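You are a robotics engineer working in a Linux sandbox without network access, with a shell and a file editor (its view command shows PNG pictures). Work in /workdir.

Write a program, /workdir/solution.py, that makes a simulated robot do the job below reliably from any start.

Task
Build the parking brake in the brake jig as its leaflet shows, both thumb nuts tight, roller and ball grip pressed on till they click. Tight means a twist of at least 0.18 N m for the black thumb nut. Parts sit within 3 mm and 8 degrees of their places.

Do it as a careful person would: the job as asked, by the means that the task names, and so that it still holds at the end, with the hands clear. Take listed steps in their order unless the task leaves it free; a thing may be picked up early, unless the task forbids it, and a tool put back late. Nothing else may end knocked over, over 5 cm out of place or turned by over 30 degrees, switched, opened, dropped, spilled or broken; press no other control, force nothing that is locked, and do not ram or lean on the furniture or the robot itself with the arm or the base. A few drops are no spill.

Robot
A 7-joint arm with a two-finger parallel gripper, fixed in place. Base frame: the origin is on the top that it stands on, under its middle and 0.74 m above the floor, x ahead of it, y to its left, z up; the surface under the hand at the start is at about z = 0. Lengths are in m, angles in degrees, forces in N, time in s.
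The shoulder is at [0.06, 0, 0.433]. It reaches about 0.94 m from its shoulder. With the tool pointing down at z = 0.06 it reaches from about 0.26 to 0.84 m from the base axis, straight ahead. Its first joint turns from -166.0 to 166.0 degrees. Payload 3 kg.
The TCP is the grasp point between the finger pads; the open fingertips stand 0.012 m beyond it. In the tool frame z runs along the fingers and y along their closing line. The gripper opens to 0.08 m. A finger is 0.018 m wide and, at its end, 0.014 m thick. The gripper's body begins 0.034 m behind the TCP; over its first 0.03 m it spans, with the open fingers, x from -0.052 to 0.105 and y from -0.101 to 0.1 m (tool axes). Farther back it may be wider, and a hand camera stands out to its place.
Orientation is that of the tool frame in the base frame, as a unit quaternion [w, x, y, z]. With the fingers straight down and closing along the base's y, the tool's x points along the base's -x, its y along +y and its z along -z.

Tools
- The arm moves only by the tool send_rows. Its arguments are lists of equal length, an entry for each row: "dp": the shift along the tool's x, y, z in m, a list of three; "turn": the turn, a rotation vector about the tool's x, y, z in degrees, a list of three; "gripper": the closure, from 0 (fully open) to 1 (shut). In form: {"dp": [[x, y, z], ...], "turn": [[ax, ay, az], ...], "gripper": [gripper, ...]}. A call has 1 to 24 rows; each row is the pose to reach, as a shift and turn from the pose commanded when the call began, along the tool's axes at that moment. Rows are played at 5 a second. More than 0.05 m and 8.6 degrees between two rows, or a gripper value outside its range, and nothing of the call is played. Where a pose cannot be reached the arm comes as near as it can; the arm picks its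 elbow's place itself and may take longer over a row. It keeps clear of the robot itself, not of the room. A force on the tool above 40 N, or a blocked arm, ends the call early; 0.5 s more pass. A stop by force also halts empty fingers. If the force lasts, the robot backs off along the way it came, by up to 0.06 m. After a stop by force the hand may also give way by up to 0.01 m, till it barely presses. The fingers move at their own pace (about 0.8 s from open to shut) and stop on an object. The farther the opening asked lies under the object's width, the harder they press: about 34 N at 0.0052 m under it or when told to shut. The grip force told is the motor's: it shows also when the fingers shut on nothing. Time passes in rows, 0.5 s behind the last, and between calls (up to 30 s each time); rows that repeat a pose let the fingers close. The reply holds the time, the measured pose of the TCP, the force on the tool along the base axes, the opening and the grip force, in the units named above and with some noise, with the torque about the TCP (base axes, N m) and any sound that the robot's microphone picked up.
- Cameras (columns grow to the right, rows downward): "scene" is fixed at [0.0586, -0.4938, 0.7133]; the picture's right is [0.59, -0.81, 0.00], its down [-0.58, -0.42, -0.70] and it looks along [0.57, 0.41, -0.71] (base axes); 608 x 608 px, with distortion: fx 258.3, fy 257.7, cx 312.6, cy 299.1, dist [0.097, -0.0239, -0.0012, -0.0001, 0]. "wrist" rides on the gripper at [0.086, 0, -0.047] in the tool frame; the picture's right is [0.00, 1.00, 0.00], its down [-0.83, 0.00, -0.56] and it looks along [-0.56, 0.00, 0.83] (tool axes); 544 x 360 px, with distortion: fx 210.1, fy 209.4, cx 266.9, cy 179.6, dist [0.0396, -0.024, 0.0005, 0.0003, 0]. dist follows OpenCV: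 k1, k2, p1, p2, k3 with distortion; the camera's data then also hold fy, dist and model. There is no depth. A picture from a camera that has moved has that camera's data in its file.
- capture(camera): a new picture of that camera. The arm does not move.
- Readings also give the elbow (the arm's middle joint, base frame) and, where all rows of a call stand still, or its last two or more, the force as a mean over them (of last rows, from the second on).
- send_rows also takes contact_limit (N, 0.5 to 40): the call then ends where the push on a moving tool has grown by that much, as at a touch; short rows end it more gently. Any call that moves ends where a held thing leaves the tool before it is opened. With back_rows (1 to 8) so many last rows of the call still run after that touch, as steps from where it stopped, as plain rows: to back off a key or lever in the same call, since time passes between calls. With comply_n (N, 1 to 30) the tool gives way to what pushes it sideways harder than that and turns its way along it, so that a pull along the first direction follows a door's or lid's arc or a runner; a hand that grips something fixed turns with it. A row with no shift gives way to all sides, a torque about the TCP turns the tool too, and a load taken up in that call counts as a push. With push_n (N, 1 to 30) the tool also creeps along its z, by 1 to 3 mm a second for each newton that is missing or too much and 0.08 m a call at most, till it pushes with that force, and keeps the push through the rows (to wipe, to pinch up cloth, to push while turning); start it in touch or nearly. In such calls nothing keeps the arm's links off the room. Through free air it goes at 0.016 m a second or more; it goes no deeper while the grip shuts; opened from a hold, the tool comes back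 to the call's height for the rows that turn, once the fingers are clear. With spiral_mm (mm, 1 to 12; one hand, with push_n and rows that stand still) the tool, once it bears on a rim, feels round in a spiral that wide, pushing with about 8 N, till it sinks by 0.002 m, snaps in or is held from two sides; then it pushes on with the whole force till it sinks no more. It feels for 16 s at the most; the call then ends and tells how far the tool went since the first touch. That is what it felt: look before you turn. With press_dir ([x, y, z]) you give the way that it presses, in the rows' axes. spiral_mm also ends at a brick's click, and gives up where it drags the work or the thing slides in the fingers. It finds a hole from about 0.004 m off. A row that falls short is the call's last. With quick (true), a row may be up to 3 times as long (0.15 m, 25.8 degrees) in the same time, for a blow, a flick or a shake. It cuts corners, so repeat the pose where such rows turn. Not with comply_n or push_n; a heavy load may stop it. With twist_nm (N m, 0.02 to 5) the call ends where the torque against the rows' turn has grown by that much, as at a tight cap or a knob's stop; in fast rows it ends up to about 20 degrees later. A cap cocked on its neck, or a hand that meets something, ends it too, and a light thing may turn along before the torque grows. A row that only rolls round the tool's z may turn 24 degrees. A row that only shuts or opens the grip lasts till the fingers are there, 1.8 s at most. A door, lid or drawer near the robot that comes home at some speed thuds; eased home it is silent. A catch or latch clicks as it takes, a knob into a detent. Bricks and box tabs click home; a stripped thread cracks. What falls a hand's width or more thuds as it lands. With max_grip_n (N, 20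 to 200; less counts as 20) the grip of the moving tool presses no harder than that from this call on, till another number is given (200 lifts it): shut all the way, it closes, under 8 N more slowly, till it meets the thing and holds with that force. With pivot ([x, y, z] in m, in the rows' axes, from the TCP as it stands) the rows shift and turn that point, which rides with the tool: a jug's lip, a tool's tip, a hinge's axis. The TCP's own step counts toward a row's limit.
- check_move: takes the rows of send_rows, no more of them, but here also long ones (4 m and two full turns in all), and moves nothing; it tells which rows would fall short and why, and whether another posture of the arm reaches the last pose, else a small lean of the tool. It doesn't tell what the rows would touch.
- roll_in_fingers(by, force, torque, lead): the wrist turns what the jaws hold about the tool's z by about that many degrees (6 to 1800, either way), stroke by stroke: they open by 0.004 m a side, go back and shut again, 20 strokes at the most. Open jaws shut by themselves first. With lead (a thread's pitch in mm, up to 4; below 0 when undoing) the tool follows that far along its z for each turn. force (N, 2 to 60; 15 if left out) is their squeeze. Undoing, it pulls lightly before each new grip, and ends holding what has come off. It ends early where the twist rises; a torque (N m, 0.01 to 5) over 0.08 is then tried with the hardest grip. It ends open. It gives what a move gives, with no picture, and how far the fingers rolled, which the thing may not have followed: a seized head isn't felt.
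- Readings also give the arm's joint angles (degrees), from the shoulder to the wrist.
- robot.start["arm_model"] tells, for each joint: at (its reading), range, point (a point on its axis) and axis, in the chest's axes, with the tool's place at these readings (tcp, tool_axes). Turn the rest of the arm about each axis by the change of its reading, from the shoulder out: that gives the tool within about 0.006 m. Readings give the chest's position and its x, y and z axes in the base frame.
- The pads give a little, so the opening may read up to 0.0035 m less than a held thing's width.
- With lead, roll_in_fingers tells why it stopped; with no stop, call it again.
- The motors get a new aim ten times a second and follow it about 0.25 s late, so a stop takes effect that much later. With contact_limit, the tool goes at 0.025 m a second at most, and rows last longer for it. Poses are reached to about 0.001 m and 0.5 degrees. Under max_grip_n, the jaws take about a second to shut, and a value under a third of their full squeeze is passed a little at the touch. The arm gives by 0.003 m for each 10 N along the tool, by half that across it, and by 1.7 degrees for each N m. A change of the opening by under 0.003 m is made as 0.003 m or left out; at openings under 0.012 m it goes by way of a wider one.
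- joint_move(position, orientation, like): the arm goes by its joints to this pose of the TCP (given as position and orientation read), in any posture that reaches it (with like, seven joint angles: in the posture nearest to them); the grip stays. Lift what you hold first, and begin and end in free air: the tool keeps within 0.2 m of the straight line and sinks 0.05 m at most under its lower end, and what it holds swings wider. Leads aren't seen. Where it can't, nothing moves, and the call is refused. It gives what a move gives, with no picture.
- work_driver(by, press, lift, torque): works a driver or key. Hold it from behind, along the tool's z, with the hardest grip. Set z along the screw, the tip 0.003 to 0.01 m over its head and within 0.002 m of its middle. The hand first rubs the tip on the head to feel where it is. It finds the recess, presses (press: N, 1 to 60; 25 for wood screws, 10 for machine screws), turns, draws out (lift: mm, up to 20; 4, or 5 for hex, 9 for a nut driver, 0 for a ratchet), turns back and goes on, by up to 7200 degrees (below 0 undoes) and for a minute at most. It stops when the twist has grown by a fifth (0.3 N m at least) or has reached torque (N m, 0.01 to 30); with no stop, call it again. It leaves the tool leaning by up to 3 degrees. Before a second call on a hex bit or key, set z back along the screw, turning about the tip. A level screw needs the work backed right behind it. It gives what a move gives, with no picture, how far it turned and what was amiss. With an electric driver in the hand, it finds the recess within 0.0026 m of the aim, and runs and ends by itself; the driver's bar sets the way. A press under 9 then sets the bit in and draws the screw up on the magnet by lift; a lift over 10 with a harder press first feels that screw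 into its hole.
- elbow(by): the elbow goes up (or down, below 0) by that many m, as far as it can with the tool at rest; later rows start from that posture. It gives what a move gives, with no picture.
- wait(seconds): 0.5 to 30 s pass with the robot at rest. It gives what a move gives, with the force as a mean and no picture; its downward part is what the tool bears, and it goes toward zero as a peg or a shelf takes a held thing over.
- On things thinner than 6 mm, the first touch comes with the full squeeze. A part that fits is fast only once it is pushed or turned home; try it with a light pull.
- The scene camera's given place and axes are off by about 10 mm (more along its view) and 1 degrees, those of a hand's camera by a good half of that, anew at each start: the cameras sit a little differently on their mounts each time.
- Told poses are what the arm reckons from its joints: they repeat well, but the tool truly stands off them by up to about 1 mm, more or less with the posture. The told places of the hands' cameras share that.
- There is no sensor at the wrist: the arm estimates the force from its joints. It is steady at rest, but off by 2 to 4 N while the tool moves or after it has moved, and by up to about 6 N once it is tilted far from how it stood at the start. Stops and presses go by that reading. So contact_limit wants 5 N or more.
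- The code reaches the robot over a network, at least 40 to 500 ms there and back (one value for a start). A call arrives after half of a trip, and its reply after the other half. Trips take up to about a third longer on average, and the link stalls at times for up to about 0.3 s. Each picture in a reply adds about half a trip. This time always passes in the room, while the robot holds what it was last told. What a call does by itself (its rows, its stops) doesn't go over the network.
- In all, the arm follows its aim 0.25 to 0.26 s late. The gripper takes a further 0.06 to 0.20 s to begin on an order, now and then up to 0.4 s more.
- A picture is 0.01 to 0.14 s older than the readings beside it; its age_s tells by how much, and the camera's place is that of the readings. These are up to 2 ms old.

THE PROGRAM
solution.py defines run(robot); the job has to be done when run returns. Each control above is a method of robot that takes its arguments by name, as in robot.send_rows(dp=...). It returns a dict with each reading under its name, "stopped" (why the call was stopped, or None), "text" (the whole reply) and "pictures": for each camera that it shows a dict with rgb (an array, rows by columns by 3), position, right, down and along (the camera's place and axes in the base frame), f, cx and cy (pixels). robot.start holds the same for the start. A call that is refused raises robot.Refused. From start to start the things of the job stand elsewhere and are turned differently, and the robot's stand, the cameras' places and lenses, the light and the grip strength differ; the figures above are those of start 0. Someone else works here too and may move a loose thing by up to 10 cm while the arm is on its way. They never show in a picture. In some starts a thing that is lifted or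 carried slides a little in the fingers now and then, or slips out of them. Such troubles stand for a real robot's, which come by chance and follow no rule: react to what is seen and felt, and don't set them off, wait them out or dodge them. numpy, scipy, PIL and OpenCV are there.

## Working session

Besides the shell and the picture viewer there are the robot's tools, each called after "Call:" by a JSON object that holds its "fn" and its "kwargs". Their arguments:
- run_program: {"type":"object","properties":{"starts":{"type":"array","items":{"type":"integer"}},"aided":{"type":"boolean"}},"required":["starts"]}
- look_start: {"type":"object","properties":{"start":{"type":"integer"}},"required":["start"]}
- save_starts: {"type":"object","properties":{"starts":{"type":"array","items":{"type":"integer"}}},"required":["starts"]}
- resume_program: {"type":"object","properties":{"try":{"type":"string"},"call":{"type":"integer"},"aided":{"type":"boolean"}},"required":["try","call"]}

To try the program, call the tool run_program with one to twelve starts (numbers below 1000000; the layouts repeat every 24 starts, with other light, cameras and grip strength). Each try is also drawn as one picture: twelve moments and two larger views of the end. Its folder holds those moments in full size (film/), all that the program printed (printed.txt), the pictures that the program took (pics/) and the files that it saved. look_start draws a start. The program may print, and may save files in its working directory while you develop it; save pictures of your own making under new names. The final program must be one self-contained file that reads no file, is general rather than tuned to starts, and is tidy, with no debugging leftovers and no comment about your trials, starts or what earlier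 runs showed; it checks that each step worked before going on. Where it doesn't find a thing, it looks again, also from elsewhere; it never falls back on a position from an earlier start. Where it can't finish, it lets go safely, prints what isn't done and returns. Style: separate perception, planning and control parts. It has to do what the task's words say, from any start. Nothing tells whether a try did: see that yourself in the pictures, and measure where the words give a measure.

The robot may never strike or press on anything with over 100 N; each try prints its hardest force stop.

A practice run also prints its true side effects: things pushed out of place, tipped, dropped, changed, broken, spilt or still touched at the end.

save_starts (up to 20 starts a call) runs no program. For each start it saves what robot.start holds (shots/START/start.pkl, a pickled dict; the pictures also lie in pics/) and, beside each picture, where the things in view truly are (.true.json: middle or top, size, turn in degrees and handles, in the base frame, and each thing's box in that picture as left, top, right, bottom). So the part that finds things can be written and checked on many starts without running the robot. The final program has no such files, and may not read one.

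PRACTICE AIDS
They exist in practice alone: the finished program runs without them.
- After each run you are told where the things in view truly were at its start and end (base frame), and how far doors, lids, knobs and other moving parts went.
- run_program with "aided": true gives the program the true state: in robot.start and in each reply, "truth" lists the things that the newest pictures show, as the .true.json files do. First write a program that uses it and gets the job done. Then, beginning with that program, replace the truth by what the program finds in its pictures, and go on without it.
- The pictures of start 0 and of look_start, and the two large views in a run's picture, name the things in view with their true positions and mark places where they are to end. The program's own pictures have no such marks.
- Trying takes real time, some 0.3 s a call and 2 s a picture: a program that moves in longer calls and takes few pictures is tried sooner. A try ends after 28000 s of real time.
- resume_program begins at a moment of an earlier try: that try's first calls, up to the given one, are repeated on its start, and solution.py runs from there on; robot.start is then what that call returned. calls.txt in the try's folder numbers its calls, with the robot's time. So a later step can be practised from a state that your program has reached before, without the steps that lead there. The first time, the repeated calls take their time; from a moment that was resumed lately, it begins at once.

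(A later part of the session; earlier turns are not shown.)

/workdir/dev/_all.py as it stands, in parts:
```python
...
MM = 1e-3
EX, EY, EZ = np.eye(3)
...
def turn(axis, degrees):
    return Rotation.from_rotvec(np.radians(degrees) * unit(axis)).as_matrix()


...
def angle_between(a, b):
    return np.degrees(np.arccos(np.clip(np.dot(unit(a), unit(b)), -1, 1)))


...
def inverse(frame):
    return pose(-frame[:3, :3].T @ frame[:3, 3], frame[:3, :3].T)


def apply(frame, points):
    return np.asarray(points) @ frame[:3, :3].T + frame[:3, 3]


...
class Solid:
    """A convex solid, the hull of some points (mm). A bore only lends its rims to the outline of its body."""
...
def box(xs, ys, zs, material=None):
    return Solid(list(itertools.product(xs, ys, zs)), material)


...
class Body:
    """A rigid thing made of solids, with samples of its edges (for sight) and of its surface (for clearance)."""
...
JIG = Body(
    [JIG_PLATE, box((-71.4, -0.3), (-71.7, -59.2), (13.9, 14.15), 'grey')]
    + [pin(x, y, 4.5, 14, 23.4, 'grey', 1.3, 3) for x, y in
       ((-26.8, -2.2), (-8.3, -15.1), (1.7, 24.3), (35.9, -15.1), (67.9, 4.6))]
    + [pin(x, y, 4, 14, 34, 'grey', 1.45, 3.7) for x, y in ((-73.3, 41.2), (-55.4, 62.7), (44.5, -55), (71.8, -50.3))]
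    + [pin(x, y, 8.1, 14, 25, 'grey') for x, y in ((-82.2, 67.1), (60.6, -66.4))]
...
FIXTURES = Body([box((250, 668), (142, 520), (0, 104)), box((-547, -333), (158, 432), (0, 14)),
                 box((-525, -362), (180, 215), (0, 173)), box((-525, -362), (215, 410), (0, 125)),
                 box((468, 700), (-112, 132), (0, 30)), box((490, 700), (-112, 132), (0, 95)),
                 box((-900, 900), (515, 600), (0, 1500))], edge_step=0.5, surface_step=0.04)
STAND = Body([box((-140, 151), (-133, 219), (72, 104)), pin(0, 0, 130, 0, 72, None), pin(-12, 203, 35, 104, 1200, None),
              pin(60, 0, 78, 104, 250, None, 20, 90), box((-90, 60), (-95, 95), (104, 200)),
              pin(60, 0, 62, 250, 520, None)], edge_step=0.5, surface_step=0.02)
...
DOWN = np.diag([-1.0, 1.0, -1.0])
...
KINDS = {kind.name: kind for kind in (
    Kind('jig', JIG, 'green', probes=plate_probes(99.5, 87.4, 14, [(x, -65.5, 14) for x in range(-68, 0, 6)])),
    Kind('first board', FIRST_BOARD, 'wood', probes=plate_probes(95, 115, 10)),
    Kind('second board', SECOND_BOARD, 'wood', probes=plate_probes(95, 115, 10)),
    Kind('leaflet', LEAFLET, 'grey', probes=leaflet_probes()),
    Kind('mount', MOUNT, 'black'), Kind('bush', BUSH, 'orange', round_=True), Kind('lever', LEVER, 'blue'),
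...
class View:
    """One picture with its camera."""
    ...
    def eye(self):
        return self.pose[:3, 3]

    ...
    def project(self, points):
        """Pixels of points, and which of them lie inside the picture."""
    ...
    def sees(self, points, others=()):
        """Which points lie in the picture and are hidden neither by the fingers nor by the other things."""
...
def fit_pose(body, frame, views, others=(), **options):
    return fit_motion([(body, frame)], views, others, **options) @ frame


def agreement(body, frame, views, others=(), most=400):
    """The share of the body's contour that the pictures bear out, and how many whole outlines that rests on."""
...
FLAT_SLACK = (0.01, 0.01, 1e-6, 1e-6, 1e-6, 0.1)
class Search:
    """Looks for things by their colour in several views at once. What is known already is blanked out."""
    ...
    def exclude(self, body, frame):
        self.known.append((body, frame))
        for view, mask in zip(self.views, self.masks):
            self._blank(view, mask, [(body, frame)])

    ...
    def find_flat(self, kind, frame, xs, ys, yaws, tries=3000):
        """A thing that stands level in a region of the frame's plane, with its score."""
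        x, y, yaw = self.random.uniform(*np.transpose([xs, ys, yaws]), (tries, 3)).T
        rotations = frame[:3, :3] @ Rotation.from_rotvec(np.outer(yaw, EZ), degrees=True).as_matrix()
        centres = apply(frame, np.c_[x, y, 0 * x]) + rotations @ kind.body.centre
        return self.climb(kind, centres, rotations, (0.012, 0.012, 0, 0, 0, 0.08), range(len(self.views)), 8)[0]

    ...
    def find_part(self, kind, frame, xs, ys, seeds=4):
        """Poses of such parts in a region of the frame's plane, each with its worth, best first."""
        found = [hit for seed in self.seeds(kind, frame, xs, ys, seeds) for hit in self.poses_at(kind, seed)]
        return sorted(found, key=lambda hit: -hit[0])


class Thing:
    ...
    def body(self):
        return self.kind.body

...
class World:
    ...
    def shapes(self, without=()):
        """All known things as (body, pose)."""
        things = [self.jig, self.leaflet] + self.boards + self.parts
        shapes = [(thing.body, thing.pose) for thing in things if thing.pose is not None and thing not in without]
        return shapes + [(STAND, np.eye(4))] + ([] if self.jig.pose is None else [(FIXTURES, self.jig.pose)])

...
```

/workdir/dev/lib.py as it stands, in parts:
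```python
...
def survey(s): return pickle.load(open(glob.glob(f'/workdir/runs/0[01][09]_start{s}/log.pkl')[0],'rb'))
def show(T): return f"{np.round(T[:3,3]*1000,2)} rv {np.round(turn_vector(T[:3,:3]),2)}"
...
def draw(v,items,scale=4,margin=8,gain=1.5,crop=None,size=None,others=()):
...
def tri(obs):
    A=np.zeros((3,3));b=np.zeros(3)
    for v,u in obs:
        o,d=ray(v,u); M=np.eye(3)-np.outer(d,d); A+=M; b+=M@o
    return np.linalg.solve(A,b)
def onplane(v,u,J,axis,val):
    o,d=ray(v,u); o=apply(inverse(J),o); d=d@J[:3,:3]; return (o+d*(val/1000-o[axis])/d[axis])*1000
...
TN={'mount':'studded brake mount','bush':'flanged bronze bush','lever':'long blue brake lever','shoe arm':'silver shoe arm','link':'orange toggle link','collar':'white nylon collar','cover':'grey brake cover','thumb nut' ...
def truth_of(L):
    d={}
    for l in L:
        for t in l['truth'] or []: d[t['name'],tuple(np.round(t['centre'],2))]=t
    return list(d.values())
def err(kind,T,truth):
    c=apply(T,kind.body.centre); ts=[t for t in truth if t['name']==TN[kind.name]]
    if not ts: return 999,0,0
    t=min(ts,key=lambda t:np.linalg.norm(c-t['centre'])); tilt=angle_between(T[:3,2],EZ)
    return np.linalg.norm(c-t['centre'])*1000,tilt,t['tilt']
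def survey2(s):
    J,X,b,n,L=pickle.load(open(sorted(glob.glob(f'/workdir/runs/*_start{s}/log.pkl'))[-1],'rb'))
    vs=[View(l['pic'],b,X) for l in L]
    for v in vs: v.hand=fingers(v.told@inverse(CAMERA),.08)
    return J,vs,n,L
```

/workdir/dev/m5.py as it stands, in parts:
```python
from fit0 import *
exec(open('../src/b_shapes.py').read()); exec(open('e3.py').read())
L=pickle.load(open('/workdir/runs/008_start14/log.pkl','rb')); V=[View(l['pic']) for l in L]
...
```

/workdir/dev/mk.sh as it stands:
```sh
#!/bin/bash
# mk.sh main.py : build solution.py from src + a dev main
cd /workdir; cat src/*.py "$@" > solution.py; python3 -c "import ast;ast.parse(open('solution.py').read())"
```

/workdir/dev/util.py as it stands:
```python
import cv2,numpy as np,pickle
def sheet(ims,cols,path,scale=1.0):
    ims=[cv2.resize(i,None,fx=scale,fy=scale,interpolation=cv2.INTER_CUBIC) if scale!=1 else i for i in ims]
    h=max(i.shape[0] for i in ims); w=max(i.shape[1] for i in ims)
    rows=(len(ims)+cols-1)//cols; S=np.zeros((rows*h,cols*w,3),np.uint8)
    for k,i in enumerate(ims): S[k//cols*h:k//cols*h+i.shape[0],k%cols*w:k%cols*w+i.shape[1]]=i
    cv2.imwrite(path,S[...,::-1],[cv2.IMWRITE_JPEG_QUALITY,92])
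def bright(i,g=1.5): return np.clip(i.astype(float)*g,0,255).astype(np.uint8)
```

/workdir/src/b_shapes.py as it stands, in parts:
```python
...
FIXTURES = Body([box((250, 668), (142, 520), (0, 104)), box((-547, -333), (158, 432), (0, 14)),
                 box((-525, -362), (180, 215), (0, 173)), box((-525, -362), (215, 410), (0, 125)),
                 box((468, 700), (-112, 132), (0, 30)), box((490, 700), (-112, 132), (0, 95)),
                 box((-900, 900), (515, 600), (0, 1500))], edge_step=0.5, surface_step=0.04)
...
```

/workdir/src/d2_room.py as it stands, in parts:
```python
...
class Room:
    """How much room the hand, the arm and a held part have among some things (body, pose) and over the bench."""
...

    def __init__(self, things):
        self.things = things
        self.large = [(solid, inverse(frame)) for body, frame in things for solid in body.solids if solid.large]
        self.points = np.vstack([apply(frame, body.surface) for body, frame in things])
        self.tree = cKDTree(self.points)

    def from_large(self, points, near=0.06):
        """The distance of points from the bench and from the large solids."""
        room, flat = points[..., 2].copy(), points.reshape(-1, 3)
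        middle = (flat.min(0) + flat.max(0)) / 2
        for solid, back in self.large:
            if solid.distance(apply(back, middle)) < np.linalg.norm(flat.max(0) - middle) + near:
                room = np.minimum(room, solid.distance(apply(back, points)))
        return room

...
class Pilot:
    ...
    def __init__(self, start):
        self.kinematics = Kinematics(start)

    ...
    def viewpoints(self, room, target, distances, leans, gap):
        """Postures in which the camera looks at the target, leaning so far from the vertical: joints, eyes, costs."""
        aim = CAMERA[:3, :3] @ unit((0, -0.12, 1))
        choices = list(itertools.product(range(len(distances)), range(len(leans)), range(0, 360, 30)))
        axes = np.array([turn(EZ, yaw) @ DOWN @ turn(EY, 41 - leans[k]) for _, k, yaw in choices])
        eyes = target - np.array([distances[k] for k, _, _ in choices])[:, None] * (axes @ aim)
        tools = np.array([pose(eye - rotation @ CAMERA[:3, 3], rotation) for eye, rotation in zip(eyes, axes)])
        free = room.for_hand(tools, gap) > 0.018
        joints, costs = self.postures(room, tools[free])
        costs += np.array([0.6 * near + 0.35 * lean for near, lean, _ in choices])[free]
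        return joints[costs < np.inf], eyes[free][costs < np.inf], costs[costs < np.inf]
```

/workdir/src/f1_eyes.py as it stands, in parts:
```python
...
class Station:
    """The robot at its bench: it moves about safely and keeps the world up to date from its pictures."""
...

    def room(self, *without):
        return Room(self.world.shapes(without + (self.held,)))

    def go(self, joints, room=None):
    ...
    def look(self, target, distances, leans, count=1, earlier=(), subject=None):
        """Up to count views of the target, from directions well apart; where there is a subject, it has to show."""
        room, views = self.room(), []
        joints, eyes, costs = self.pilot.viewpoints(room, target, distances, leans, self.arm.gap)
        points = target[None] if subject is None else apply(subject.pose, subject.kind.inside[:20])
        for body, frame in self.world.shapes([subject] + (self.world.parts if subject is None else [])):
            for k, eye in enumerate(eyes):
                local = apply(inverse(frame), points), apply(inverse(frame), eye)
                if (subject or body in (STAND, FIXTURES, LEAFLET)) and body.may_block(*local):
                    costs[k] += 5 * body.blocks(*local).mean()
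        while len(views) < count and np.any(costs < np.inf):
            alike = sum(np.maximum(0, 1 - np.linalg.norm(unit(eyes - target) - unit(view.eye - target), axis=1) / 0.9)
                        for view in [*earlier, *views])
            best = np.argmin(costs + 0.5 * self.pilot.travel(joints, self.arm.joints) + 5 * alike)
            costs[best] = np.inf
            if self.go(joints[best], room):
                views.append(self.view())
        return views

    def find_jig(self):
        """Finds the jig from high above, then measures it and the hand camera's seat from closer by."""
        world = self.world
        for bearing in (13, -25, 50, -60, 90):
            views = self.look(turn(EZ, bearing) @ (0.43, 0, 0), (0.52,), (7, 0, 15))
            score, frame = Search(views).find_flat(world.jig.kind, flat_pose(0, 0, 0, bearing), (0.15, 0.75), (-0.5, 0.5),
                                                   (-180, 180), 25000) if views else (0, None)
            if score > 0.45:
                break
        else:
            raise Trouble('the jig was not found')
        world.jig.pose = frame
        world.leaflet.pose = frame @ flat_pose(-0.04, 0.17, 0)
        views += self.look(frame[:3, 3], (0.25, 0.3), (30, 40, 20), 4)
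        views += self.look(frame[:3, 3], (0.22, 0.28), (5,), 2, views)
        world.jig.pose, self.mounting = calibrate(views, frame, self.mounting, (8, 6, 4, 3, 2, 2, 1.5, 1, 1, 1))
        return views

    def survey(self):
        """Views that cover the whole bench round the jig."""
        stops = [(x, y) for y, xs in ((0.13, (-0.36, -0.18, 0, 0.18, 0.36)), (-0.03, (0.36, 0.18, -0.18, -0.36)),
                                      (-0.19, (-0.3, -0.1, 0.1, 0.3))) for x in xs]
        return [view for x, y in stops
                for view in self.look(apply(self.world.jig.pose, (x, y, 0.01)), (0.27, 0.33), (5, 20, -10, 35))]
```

View /workdir/dev/v/a.png

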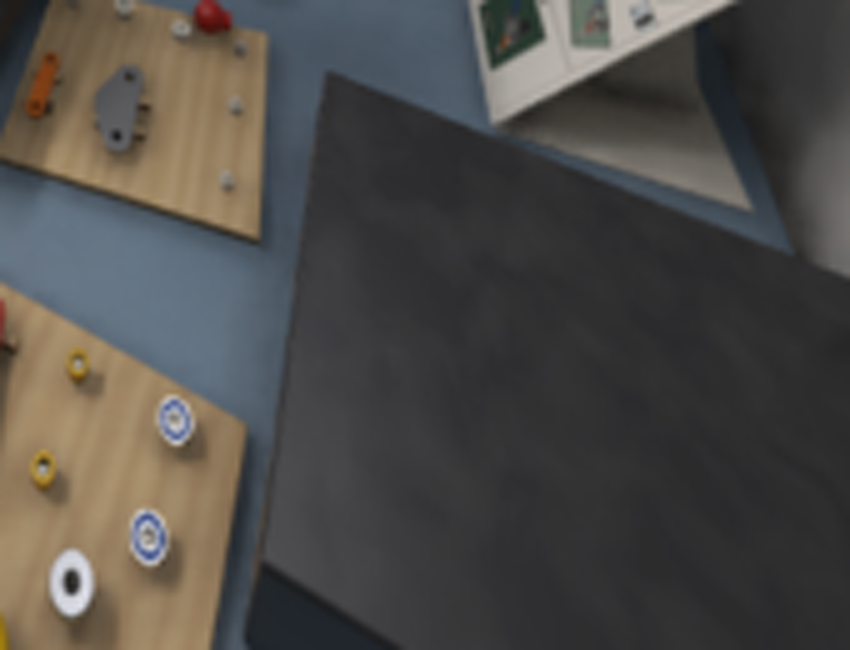

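```bash
cd /workdir/dev && cat > t6.py <<'EOF'
from lib import *
F=Body([box((-547, -333), (158, 432), (0, 14)),box((-525, -362), (180, 215), (0, 173)), box((-525, -362), (215, 410), (0, 125))],edge_step=.003,surface_step=.05)
c=[]; cal=pickle.load(open('cal.pkl','rb'))
def add(s,vs,J):
    for k,v in enumerate(vs):
        P=apply(J,np.array([[-440,195,170],[-400,195,230],[-380,195,20]])*MM)
        if v.project(P)[1].all(): c.append((round(np.linalg.norm(v.eye-P[0]),2),s,k,v,J))
for s in (48,49,51,53,54,55,56,58,59):
    J,vs,n,L=survey2(s); add(s,vs,J)
for s in range(24,48):
    X,J,b=cal[s]; _,L=survey(s); add(s,[View(l['pic'],b,X) for l in L],J)
c.sort(key=lambda x:x[0]); print([(float(x[0]),x[1],x[2]) for x in c])
ims=[draw(x[3],[(F,x[4])],scale=1.2,crop=(0,0,544,360),gain=1.6) for x in (c[0],c[1],c[2],c[len(c)//2])]
cv2.imwrite('v/a.png',np.vstack([np.hstack(ims[:2]),np.hstack(ims[2:4])])[...,::-1])
EOF
OMP_NUM_THREADS=1 python3 t6.py
```

```text
[(0.2, 53, 7), (0.21, 54, 7), (0.34, 32, 8), (0.34, 35, 8), (0.34, 46, 8), (0.35, 26, 8), (0.35, 27, 8), (0.35, 29, 7), (0.35, 30, 8), (0.35, 32, 7), (0.35, 35, 7), (0.35, 37, 8), (0.35, 38, 8), (0.35, 42, 8), (0.35, 43, 8), (0.35, 45, 8), (0.35, 47, 8), (0.36, 26, 7), (0.36, 34, 8), (0.36, 36, 8), (0.36, 38, 7), (0.36, 45, 7), (0.36, 46, 7), (0.36, 47, 7), (0.37, 27, 7), (0.37, 30, 7), (0.37, 36, 7), (0.37, 37, 7), (0.37, 42, 7), (0.37, 43, 7), (0.42, 29, 0), (0.44, 53, 0), (0.44, 26, 0), (0.45, 37, 0), (0.45, 45, 0)]
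```

View /workdir/dev/v/a.png

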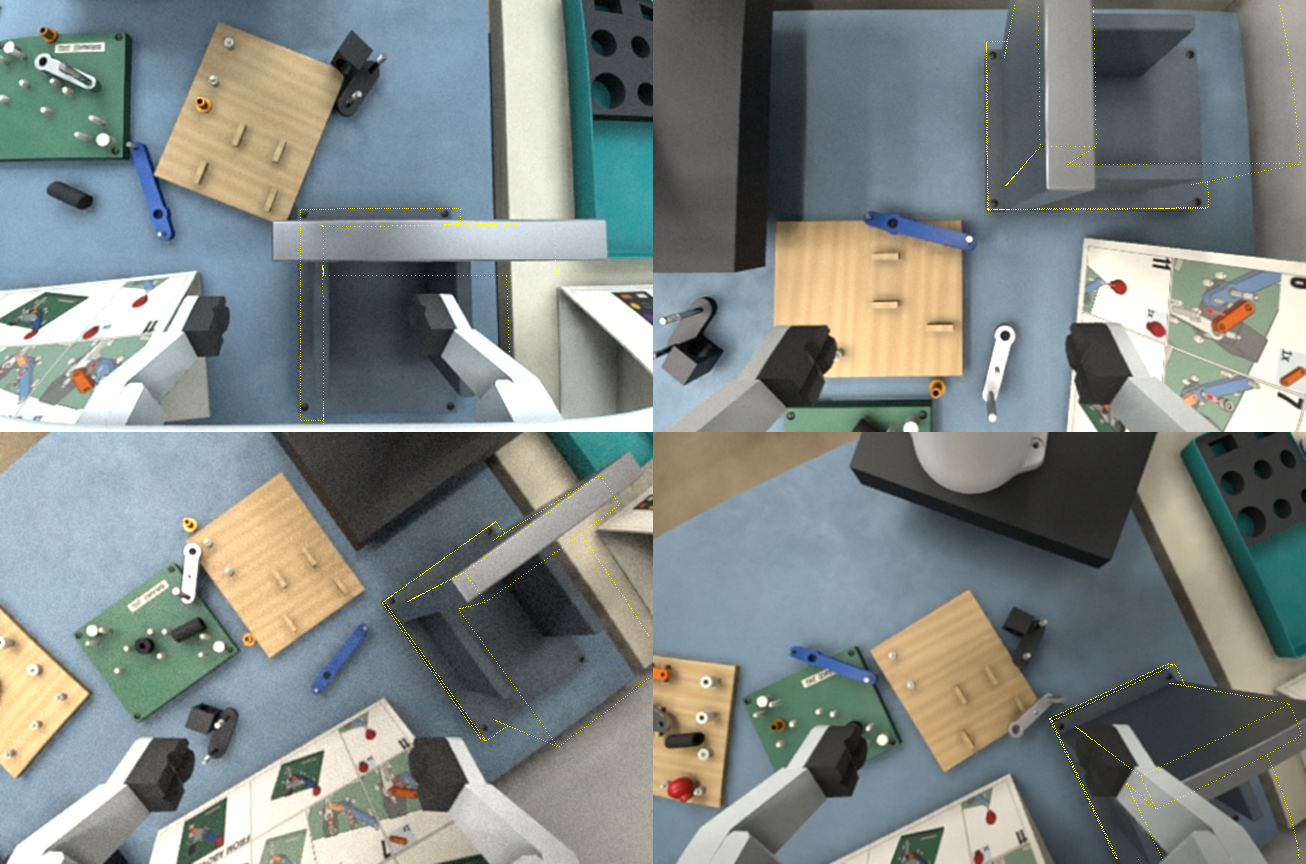

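```bash
cd /workdir/dev && cat > t7.py <<'EOF'
from lib import *
cal=pickle.load(open('cal.pkl','rb'))
def rel(v,J):
    v.pose=inverse(J)@v.pose; return v
J,vs,_,_=survey2(53); a=rel(vs[7],J); J,vs,_,_=survey2(54); b=rel(vs[7],J)
X,J,bb=cal[32]; c=rel(View(survey(32)[1][8]['pic'],bb,X),J)
f=lambda x,y:(x/1.2,y/1.2)
print(tri([(a,f(273,222)),(b,f(394,190)),(c,f(453,145))])*1000, tri([(a,f(273,260)),(b,f(442,190)),(c,f(469,168))])*1000, tri([(a,f(607,220)),(c,f(628,21))])*1000,tri([(a,f(607,260)),(c,f(643,43))])*1000)
F=Body([box((-547, -333), (158, 432), (0, 14)),box((-530, -350), (180, 210), (0, 216)), Solid([(x,y,z) for x in(-522,-358) for y,z in((205,0),(205,150),(400,0),(400,60))],None)],edge_step=.003,surface_step=.05)
ims=[draw(v,[(F,np.eye(4))],scale=.8,crop=(0,0,544,360),gain=2.2) for v in (a,b,c)]
cv2.imwrite('v/a.png',np.hstack(ims)[...,::-1])
for v,u in ((c,f(501,700-432)),(c,f(598,633-432)),(b,f(1192-653,15))): print([onplane(v,u,np.eye(4),0,x) for x in (-365,-515)])
EOF
OMP_NUM_THREADS=1 python3 t7.py
```

```text
[-331.82  176.    203.45] [-331.61  199.25  203.64] [-540.18  177.56  193.46] [-537.22  201.98  195.42]
[array([-365.  ,  360.98,   70.55]), array([-515.  ,  556.47, -263.6 ])]
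[array([-365.  ,  259.22,  246.51]), array([-515.  ,  356.85,   81.59])]
[array([-365.  ,  192.02,  268.43]), array([-515.  ,  352.05,   92.64])]
```

View /workdir/dev/v/a.png

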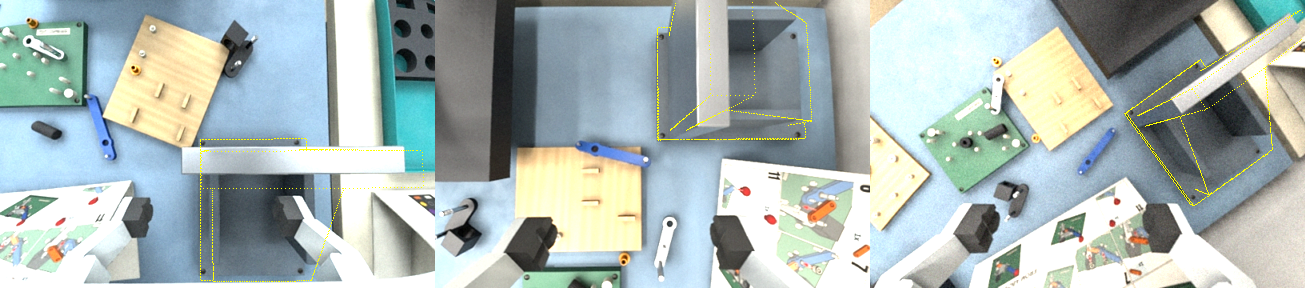

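```bash
cd /workdir && python3 - <<'EOF'
import re
s=open('src/b_shapes.py').read()
s=s.replace("""                 box((-525, -362), (180, 215), (0, 173)), box((-525, -362), (215, 410), (0, 125)),
""","""                 box((-550, -326), (171, 206), (0, 212)), box((-528, -352), (206, 375), (0, 105)),
                 box((-900, -600), (-100, 520), (0, 270)),
""")
open('src/b_shapes.py','w').write(s)
EOF
cd dev; cat > t8.py <<'EOF'
from lib import *
J,vs,n,L=survey2(48)
for t in L[0]['truth'][:3]: print(t)
for s in (48,53,55):
  J,vs,n,L=survey2(s)
  d=np.array([(inverse(l['tool'])@v.told)[:3,3]*1000 for l,v in zip(L,vs)]); print(d.mean(0),d.std(0),[l['pic'].get('age_s') for l in L][:5])
  print(np.round([apply(inverse(J),v.eye)*1000 for v in vs]).astype(int).tolist())
EOF
OMP_NUM_THREADS=1 python3 t8.py
```

```text
{'name': 'studded brake mount', 'centre': [0.484, 0.183, 0.035], 'size': [0.083, 0.064, 0.05], 'yaw': -57.0, 'tilt': 0, 'foot_top_z': [0.01, 0.06]}
{'name': 'flanged bronze bush', 'centre': [0.389, 0.17, 0.007], 'size': [0.019, 0.019, 0.014], 'yaw': 21.0, 'tilt': 0, 'foot_top_z': [0.0, 0.014]}
{'name': 'white nylon collar', 'centre': [0.207, -0.09, 0.024], 'size': [0.017, 0.017, 0.011], 'yaw': -134.0, 'tilt': 0, 'foot_top_z': [0.018, 0.029]}
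[ 85.89  -0.13 -47.57] [0.27 0.22 0.23] [0.024, 0.046, 0.044, 0.046, 0.051]
[[-177, -16, 528], [41, -52, 250], [-95, 89, 232], [73, 86, 232], [-127, -26, 233], [9, 27, 228], [-5, 34, 229], [-386, 101, 288], [-217, 139, 288], [-37, 138, 288], [142, 138, 288], [332, 157, 288], [369, 7, 288], [190, 7, 288], [-191, 8, 289], [-370, 8, 288], [-328, -163, 288], [-137, -181, 288], [-6, -163, 269], [327, -162, 288]]
[ 85.8   -0.3  -47.77] [0.31 0.23 0.19] [0.05, 0.043, 0.05, 0.033, 0.032]
[[-188, 184, 533], [-16, -21, 264], [-28, -9, 264], [15, -21, 264], [-32, 7, 265], [28, 23, 234], [16, 36, 234], [-360, 178, 353], [-180, 95, 294], [-1, 95, 294], [214, 149, 294], [399, 129, 294], [394, -10, 294], [214, -11, 293], [-180, 10, 294], [-380, 5, 294], [-336, -170, 293], [-156, -93, 273], [135, -170, 293], [334, -171, 293]]
[ 86.16   0.07 -47.45] [0.32 0.29 0.28] [0.043, 0.044, 0.043, 0.047, 0.043]
[[147, 187, 522], [65, -36, 245], [-90, 55, 228], [61, 94, 229], [-50, -97, 228], [-25, 17, 221], [-40, -2, 280], [-382, 90, 280], [-224, 128, 280], [-44, 127, 280], [135, 127, 280], [321, 149, 280], [358, 12, 280], [178, 13, 280], [-204, 5, 280], [-362, 12, 281], [-339, -170, 280], [-198, -136, 260], [42, -95, 260], [242, -95, 260]]
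```

```bash
cd /workdir/dev && cat > t1.py <<'EOF'
from lib import *
for s in map(int,sys.argv[1:]):
    J,vs,n,L=survey2(s); tr=truth_of(L); t0=time.time(); msg=''; vs=vs[1:]
    S=Search(vs,[(FIXTURES,J),(STAND,np.eye(4)),(JIG,J)]); W=[]
    for n,xs,ys,yw in (('leaflet',(-.2,.12),(.15,.36),(-15,15)),('first board',(-.38,-.15),(-.2,.15),(-45,45)),('second board',(.15,.34),(-.2,.15),(-45,45))):
        k=KINDS[n]; sc,T=S.find_flat(k,J,xs,ys,yw,1200); T=fit_pose(k.body,T,vs,S.known,slack=FLAT_SLACK); S.exclude(k.body,T); e=err(k,T,tr)[0]; W.append((n,T))
        if e>6 or sc<.5: msg+=f' {n} {sc:.2f} e{e:.0f}|'
    msg+=f't{time.time()-t0:.1f}|'; lo=9
    for n in ('link','cover','collar','collar','lever','ball grip','bush','bush','mount','roller','thumb nut','thumb nut','shoe arm'):
        k=KINDS[n]; f=S.find_part(k,J,(-.5,.47),(-.38,.3))
        if not f: msg+=f' {n} NONE|'; continue
        w,T=f[0]; e,t1,t2=err(k,T,tr); S.exclude(k.body,T); W.append((n,T)); lo=min(lo,w)
        if n in('link','cover','collar','roller'): t1=min(t1,180-t1)
        if e>3 or abs(t1-t2)>8 or w<.3: msg+=f' {n} w{w:.2f} e{e:.0f} tilt{t1:.0f}/{t2}|'
    print(s,msg,f'lo{lo:.2f} t{time.time()-t0:.1f}',flush=True); pickle.dump((J,W),open(f'w{s}.pkl','wb'))
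EOF
export OMP_NUM_THREADS=1; python3 t1.py 48 49 50 51 52 53 > o1.txt & sleep 1; python3 t1.py 54 55 56 58 59; wait; cat o1.txt
```

```text
54  leaflet 0.73 e7|t2.1| link w0.24 e5 tilt54/0| cover w0.52 e4 tilt1/0| collar w0.27 e346 tilt54/0| collar w0.41 e6 tilt41/0| lever w0.40 e4 tilt18/17| ball grip w0.65 e2 tilt90/82| bush w0.39 e4 tilt53/0| bush w0.38 e3 tilt12/0| mount w0.13 e176 tilt7/0| roller w0.15 e384 tilt75/89| thumb nut w0.14 e337 tilt18/0| thumb nut w0.11 e384 tilt51/0| shoe arm w0.11 e6 tilt14/0| lo0.11 t16.9
55  leaflet 0.70 e7|t2.1| link w0.57 e4 tilt1/0| cover w0.49 e7 tilt13/0| collar w0.33 e245 tilt78/0| collar w0.32 e208 tilt46/0| lever w0.37 e5 tilt2/0| ball grip w0.80 e4 tilt81/82| bush w0.43 e2 tilt8/0| bush w0.19 e3 tilt94/0| mount w0.04 e24 tilt87/0| roller w0.02 e230 tilt66/89| thumb nut w0.44 e7 tilt118/0| thumb nut w0.23 e204 tilt57/0| shoe arm w0.12 e235 tilt6/0| lo0.02 t15.9
56 t2.0| cover w0.22 e392 tilt89/0| collar w0.19 e100 tilt28/0| collar w0.21 e81 tilt63/0| lever w0.51 e4 tilt1/0| ball grip w0.56 e4 tilt119/123| bush w0.14 e3 tilt129/0| mount w0.03 e163 tilt83/0| roller w0.23 e137 tilt86/89| thumb nut w0.19 e95 tilt68/0| thumb nut w0.12 e104 tilt82/0| shoe arm w0.26 e1 tilt4/5| lo0.03 t16.3
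58 t2.2| cover w0.55 e4 tilt2/0| collar w0.31 e502 tilt88/0| collar w0.18 e265 tilt59/0| bush w0.60 e10 tilt158/0| bush w0.40 e3 tilt10/0| mount w0.05 e19 tilt11/10| thumb nut w0.34 e2 tilt24/0| shoe arm w0.18 e12 tilt2/38| lo0.05 t15.8
59 t2.0| link w0.61 e4 tilt8/0| cover w0.21 e347 tilt52/0| collar w0.22 e128 tilt79/0| collar w0.21 e99 tilt64/0| lever w0.57 e4 tilt2/0| ball grip w0.56 e2 tilt88/123| bush w0.57 e9 tilt176/0| bush w0.59 e8 tilt162/0| mount w0.05 e12 tilt7/0| thumb nut w0.70 e4 tilt18/0| thumb nut w0.30 e9 tilt132/0| shoe arm w0.12 e338 tilt9/14| lo0.05 t15.1
48 t2.1| link w0.60 e3 tilt3/0| cover w0.57 e5 tilt3/0| collar w0.37 e319 tilt22/0| collar w0.44 e332 tilt44/0| lever w0.52 e3 tilt6/7| bush w0.44 e5 tilt49/0| bush w0.22 e4 tilt100/0| mount w0.11 e40 tilt2/0| thumb nut w0.53 e9 tilt142/0| thumb nut w0.16 e307 tilt65/0| shoe arm w0.06 e345 tilt103/0| lo0.06 t16.5
49 t2.3| link w0.48 e4 tilt1/0| cover w0.47 e6 tilt8/0| collar w0.30 e442 tilt21/0| collar w0.36 e7 tilt46/0| lever w0.30 e3 tilt6/5| ball grip w0.72 e3 tilt92/82| bush w0.46 e1 tilt8/0| bush w0.43 e3 tilt34/0| mount w0.18 e46 tilt6/0| thumb nut w0.18 e618 tilt82/0| thumb nut w0.63 e3 tilt27/0| shoe arm w0.19 e8 tilt2/9| lo0.18 t16.6
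50 t2.1| link w0.21 e21 tilt63/0| cover w0.51 e6 tilt5/0| collar w0.24 e487 tilt47/0| collar w0.44 e5 tilt53/0| ball grip w0.72 e4 tilt90/90| bush w0.36 e5 tilt55/0| bush w0.35 e3 tilt46/0| mount w0.15 e44 tilt7/8| thumb nut w0.60 e4 tilt12/0| thumb nut w0.21 e327 tilt159/0| shoe arm w0.35 e6 tilt13/17| lo0.15 t17.0
51 t2.1| link w0.59 e5 tilt4/0| cover w0.37 e6 tilt8/0| collar w0.26 e288 tilt89/0| collar w0.35 e7 tilt61/0| lever w0.43 e3 tilt9/8| bush w0.54 e12 tilt143/0| bush w0.62 e9 tilt158/0| mount w0.10 e45 tilt15/0| roller w0.13 e665 tilt89/90| thumb nut w0.03 e386 tilt65/0| thumb nut w0.24 e132 tilt31/0| shoe arm w0.22 e37 tilt92/90| lo0.03 t15.9
52  leaflet 0.68 e6|t2.0| link w0.54 e4 tilt4/0| cover w0.47 e6 tilt8/0| collar w0.30 e264 tilt44/0| collar w0.31 e267 tilt44/0| ball grip w0.68 e4 tilt82/82| bush w0.59 e8 tilt166/0| bush w0.21 e3 tilt110/0| mount w0.16 e611 tilt14/9| roller w0.19 e610 tilt84/89| thumb nut w0.24 e435 tilt120/0| thumb nut w0.21 e389 tilt29/0| shoe arm w0.29 e7 tilt3/11| lo0.16 t14.9
53 t1.9| link w0.28 e7 tilt33/0| cover w0.56 e4 tilt0/0| collar w0.41 e5 tilt51/0| collar w0.43 e5 tilt47/0| ball grip w0.82 e3 tilt81/82| bush w0.52 e4 tilt138/0| bush w0.62 e8 tilt165/0| mount w0.09 e25 tilt12/16| thumb nut w0.42 e7 tilt40/0| thumb nut w0.61 e4 tilt28/0| lo0.09 t15.8
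```

```bash
cd /workdir/dev && cat > t9.py <<'EOF'
from lib import *
for s in (48,49,50,53,54,55):
    J,vs,n,L=survey2(s); tr=truth_of(L); _,W=pickle.load(open(f'w{s}.pkl','rb'))
    X=inverse(vs[0].told)@vs[0].pose; print(s,show(J),'X',show(X),[round(agreement(JIG,J,[v])[0],2) for v in vs[:12]])
    for nme,T in W[1:5]:
        t=[t for t in tr if t['name']==TN[nme]][0]; print('   ',nme,(apply(T,KINDS[nme].body.centre)-t['centre'])*1000,end='')
    print()
J,vs,n,L=survey2(48); _,W=pickle.load(open('w48.pkl','rb'))
it=[(KINDS[n].body,T) for n,T in W[1:]]+[(JIG,J)]
cv2.imwrite('v/a.png',np.hstack([draw(vs[k],it,scale=2,crop=(120,20,450,300)) for k in (13,14)])[...,::-1])
EOF
OMP_NUM_THREADS=1 python3 t9.py
```

```text
48 [362.52 -39.13  -0.06] rv [  -0.06    0.11 -134.94] X [  1.24  -1.7  -11.15] rv [ 0.52 -0.45  0.31] [np.float64(0.5), np.float64(0.52), np.float64(0.48), np.float64(0.48), np.float64(0.54), np.float64(0.53), np.float64(0.52), np.float64(0.23), np.float64(0.37), np.float64(0.37), np.float64(0.23), np.float64(0.18)]
    first board [-0.17  0.76 -0.67]    second board [-2.17 -0.77 -0.54]    link [-0.48 -0.65  3.34]    cover [-0.3   0.14  4.7 ]
49 [399.15  -4.29   0.04] rv [  -0.04   -0.06 -135.03] X [-0.15  3.47  3.76] rv [-0.22  0.46 -0.09] [np.float64(0.46), np.float64(0.49), np.float64(0.47), np.float64(0.38), np.float64(0.45), np.float64(0.5), np.float64(0.48), np.float64(0.15), np.float64(0.21), np.float64(0.29), np.float64(0.24), np.float64(0.12)]
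    first board [ 0.36  0.71 -0.76]    second board [-0.89 -1.07 -0.26]    link [ 1.12 -1.98  3.16]    cover [ 0.41 -1.02  6.05]
50 [499.28 -96.87   0.13] rv [  0.08   0.15 -45.07] X [  0.97   0.13 -10.22] rv [0.   0.56 0.16] [np.float64(0.39), np.float64(0.43), np.float64(0.37), np.float64(0.48), np.float64(0.4), np.float64(0.4), np.float64(0.36), np.float64(0.15), np.float64(0.32), np.float64(0.33), np.float64(0.23), np.float64(0.14)]
    first board [ 0.07 -0.07  0.28]    second board [ 0.61 -2.97 -1.05]    link [-3.85 19.1   7.21]    cover [ 0.11 -0.68  5.85]
53 [ 284.24 -120.81   -0.05] rv [  0.04   0.32 -89.89] X [ -0.25  -0.25 -16.37] rv [0.24 0.51 0.16] [np.float64(0.47), np.float64(0.54), np.float64(0.56), np.float64(0.52), np.float64(0.49), np.float64(0.54), np.float64(0.54), np.float64(0.45), np.float64(0.39), np.float64(0.38), np.float64(0.3), np.float64(0.0)]
    first board [-0.66  1.27  0.51]    second board [-0.63 -1.46 -1.25]    link [ 2.45  5.26 -3.52]    cover [-0.33 -0.7   4.12]
54 [420.08 284.39   0.12] rv [-0.27  0.2  -0.08] X [ 7.96 -1.5   7.52] rv [0.42 0.26 0.4 ] [np.float64(0.55), np.float64(0.57), np.float64(0.4), np.float64(0.5), np.float64(0.5), np.float64(0.5), np.float64(0.47), np.float64(0.17), np.float64(0.28), np.float64(0.43), np.float64(0.33), np.float64(0.16)]
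    first board [-0.48  0.33  0.28]    second board [-0.45 -0.55 -1.07]    link [4.13 0.23 3.55]    cover [-0.36  0.16  4.31]
55 [284.16 279.07   0.04] rv [  0.     0.37 -90.29] X [ 0.78  2.98 -3.49] rv [-0.17 -0.15  0.4 ] [np.float64(0.53), np.float64(0.54), np.float64(0.52), np.float64(0.47), np.float64(0.59), np.float64(0.57), np.float64(0.59), np.float64(0.18), np.float64(0.25), np.float64(0.46), np.float64(0.29), np.float64(0.12)]
    first board [ 0.65 -0.49  0.34]    second board [-1.12 -2.54 -1.37]    link [ 0.45 -0.33  4.14]    cover [ 0.04 -0.08  6.54]
```

View /workdir/dev/v/a.png

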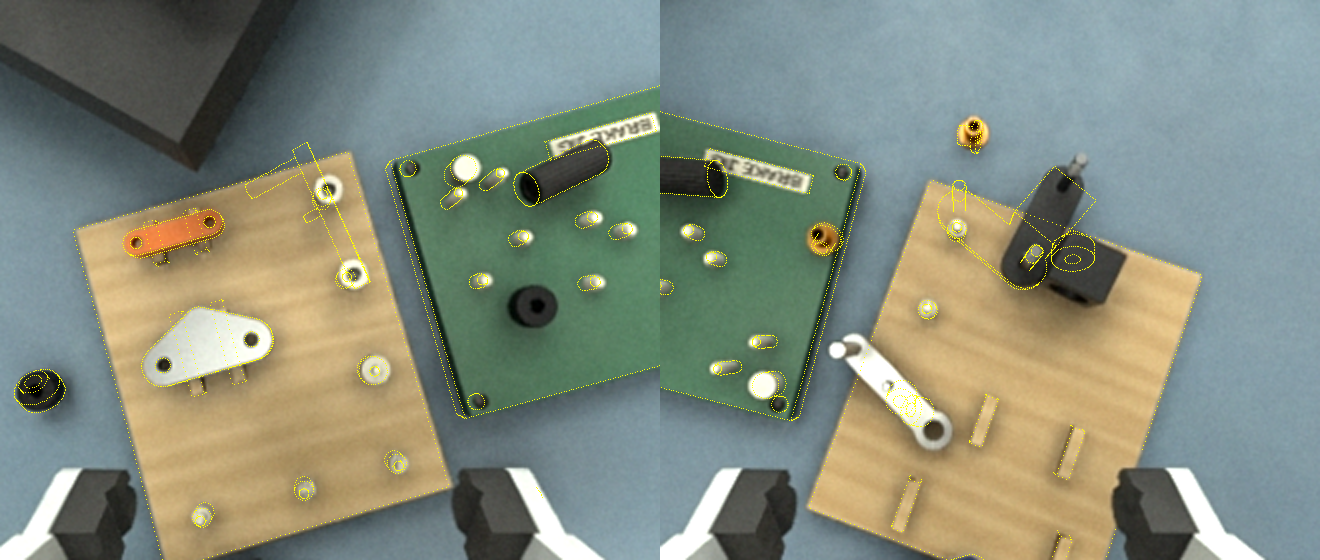

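```bash
cd /workdir && python3 - <<'EOF'
s=open('src/d2_room.py').read()
s=s.replace("""        axes = np.array([turn(EZ, yaw) @ DOWN @ turn(EY, 41 - leans[k]) for _, k, yaw in choices])
""","""        axes = np.array([turn(EZ, yaw) @ DOWN @ turn(EY, angle_between(aim, EZ) - leans[k]) for _, k, yaw in choices])
""")
s=s.replace("""    def __init__(self, things):
        self.things = things
""","""    def __init__(self, things, floor=0.0):
        self.things, self.floor = things, floor
""")
s=s.replace("room, flat = points[..., 2].copy(), points.reshape(-1, 3)","room, flat = points[..., 2] - self.floor, points.reshape(-1, 3)")
open('src/d2_room.py','w').write(s)
s=open('src/f1_eyes.py').read()
s=s.replace("""    def room(self, *without):
        return Room(self.world.shapes(without + (self.held,)))
""","""    def room(self, *without, floor=0.0):
        return Room(self.world.shapes(without + (self.held,)), floor)
""")
s=s.replace("room, views = self.room(), []","room, views = self.room(floor=0.06), []")
s=s.replace("+ 5 * alike)","+ 10 * alike)")
s=s.replace("(0.25, 0.3), (30, 40, 20), 4)","(0.24, 0.3), (30, 40, 20), 4)")
s=s.replace("(0.22, 0.28), (5,), 2, views)","(0.22, 0.28), (10, 0), 2, views)")
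s=s.replace("(0.27, 0.33), (5, 20, -10, 35))]","(0.28, 0.33), (10, 25, 0, 35))]")
s=s.replace("(0.52,), (7, 0, 15))","(0.52,), (0, 8, -8))")
open('src/f1_eyes.py','w').write(s)
EOF
cat > dev/e6.py <<'EOF'

import pickle,time
def run(robot):
    t=time.process_time(); S=Station(robot); LOG=[]; pic=robot.capture; tag=['jig']
    def picture():
        c=pic(camera='wrist'); LOG.append(dict(pic=c['pictures']['wrist'],truth=c.get('truth'),tool=S.arm.tool,q=S.arm.joints,tag=tag[0])); return c['pictures']['wrist']
    S.arm.picture=picture
    v=S.find_jig(); n=len(v); tag[0]='survey'; v+=S.survey()
    names=('studded brake mount','flanged bronze bush','long blue brake lever','silver shoe arm','orange toggle link','white nylon collar','grey brake cover','black thumb nut','fluted shoe roller','red ball grip')
    d={}
    for l in LOG:
        for x in l['truth']:
            if x['name'] in names: d[x['name'],tuple(np.round(x['centre'],2))]=np.array(x['centre'])
    close=[]
    for (name,_),c in sorted(d.items(),key=lambda kv:apply(inverse(S.world.jig.pose),kv[1])[0]):
        tag[0]=name
        have=[w for w in close if np.linalg.norm(w.eye-c)<0.215 and w.sees(c[None]+np.array([[0,0,0],[.02,0,0],[-.02,0,0],[0,.02,0],[0,-.02,0]])).all()]
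        close+=S.look(c,(0.18,0.21,0.25),(30,40,20,5),max(1,3-len(have)),have)
    pickle.dump((S.world.jig.pose,S.mounting,S.bench,n,LOG),open('log.pkl','wb')); print(n,len(v),len(d),len(close),round(time.process_time()-t,1))
EOF
dev/mk.sh dev/e6.py
```

```text
(no output)
```

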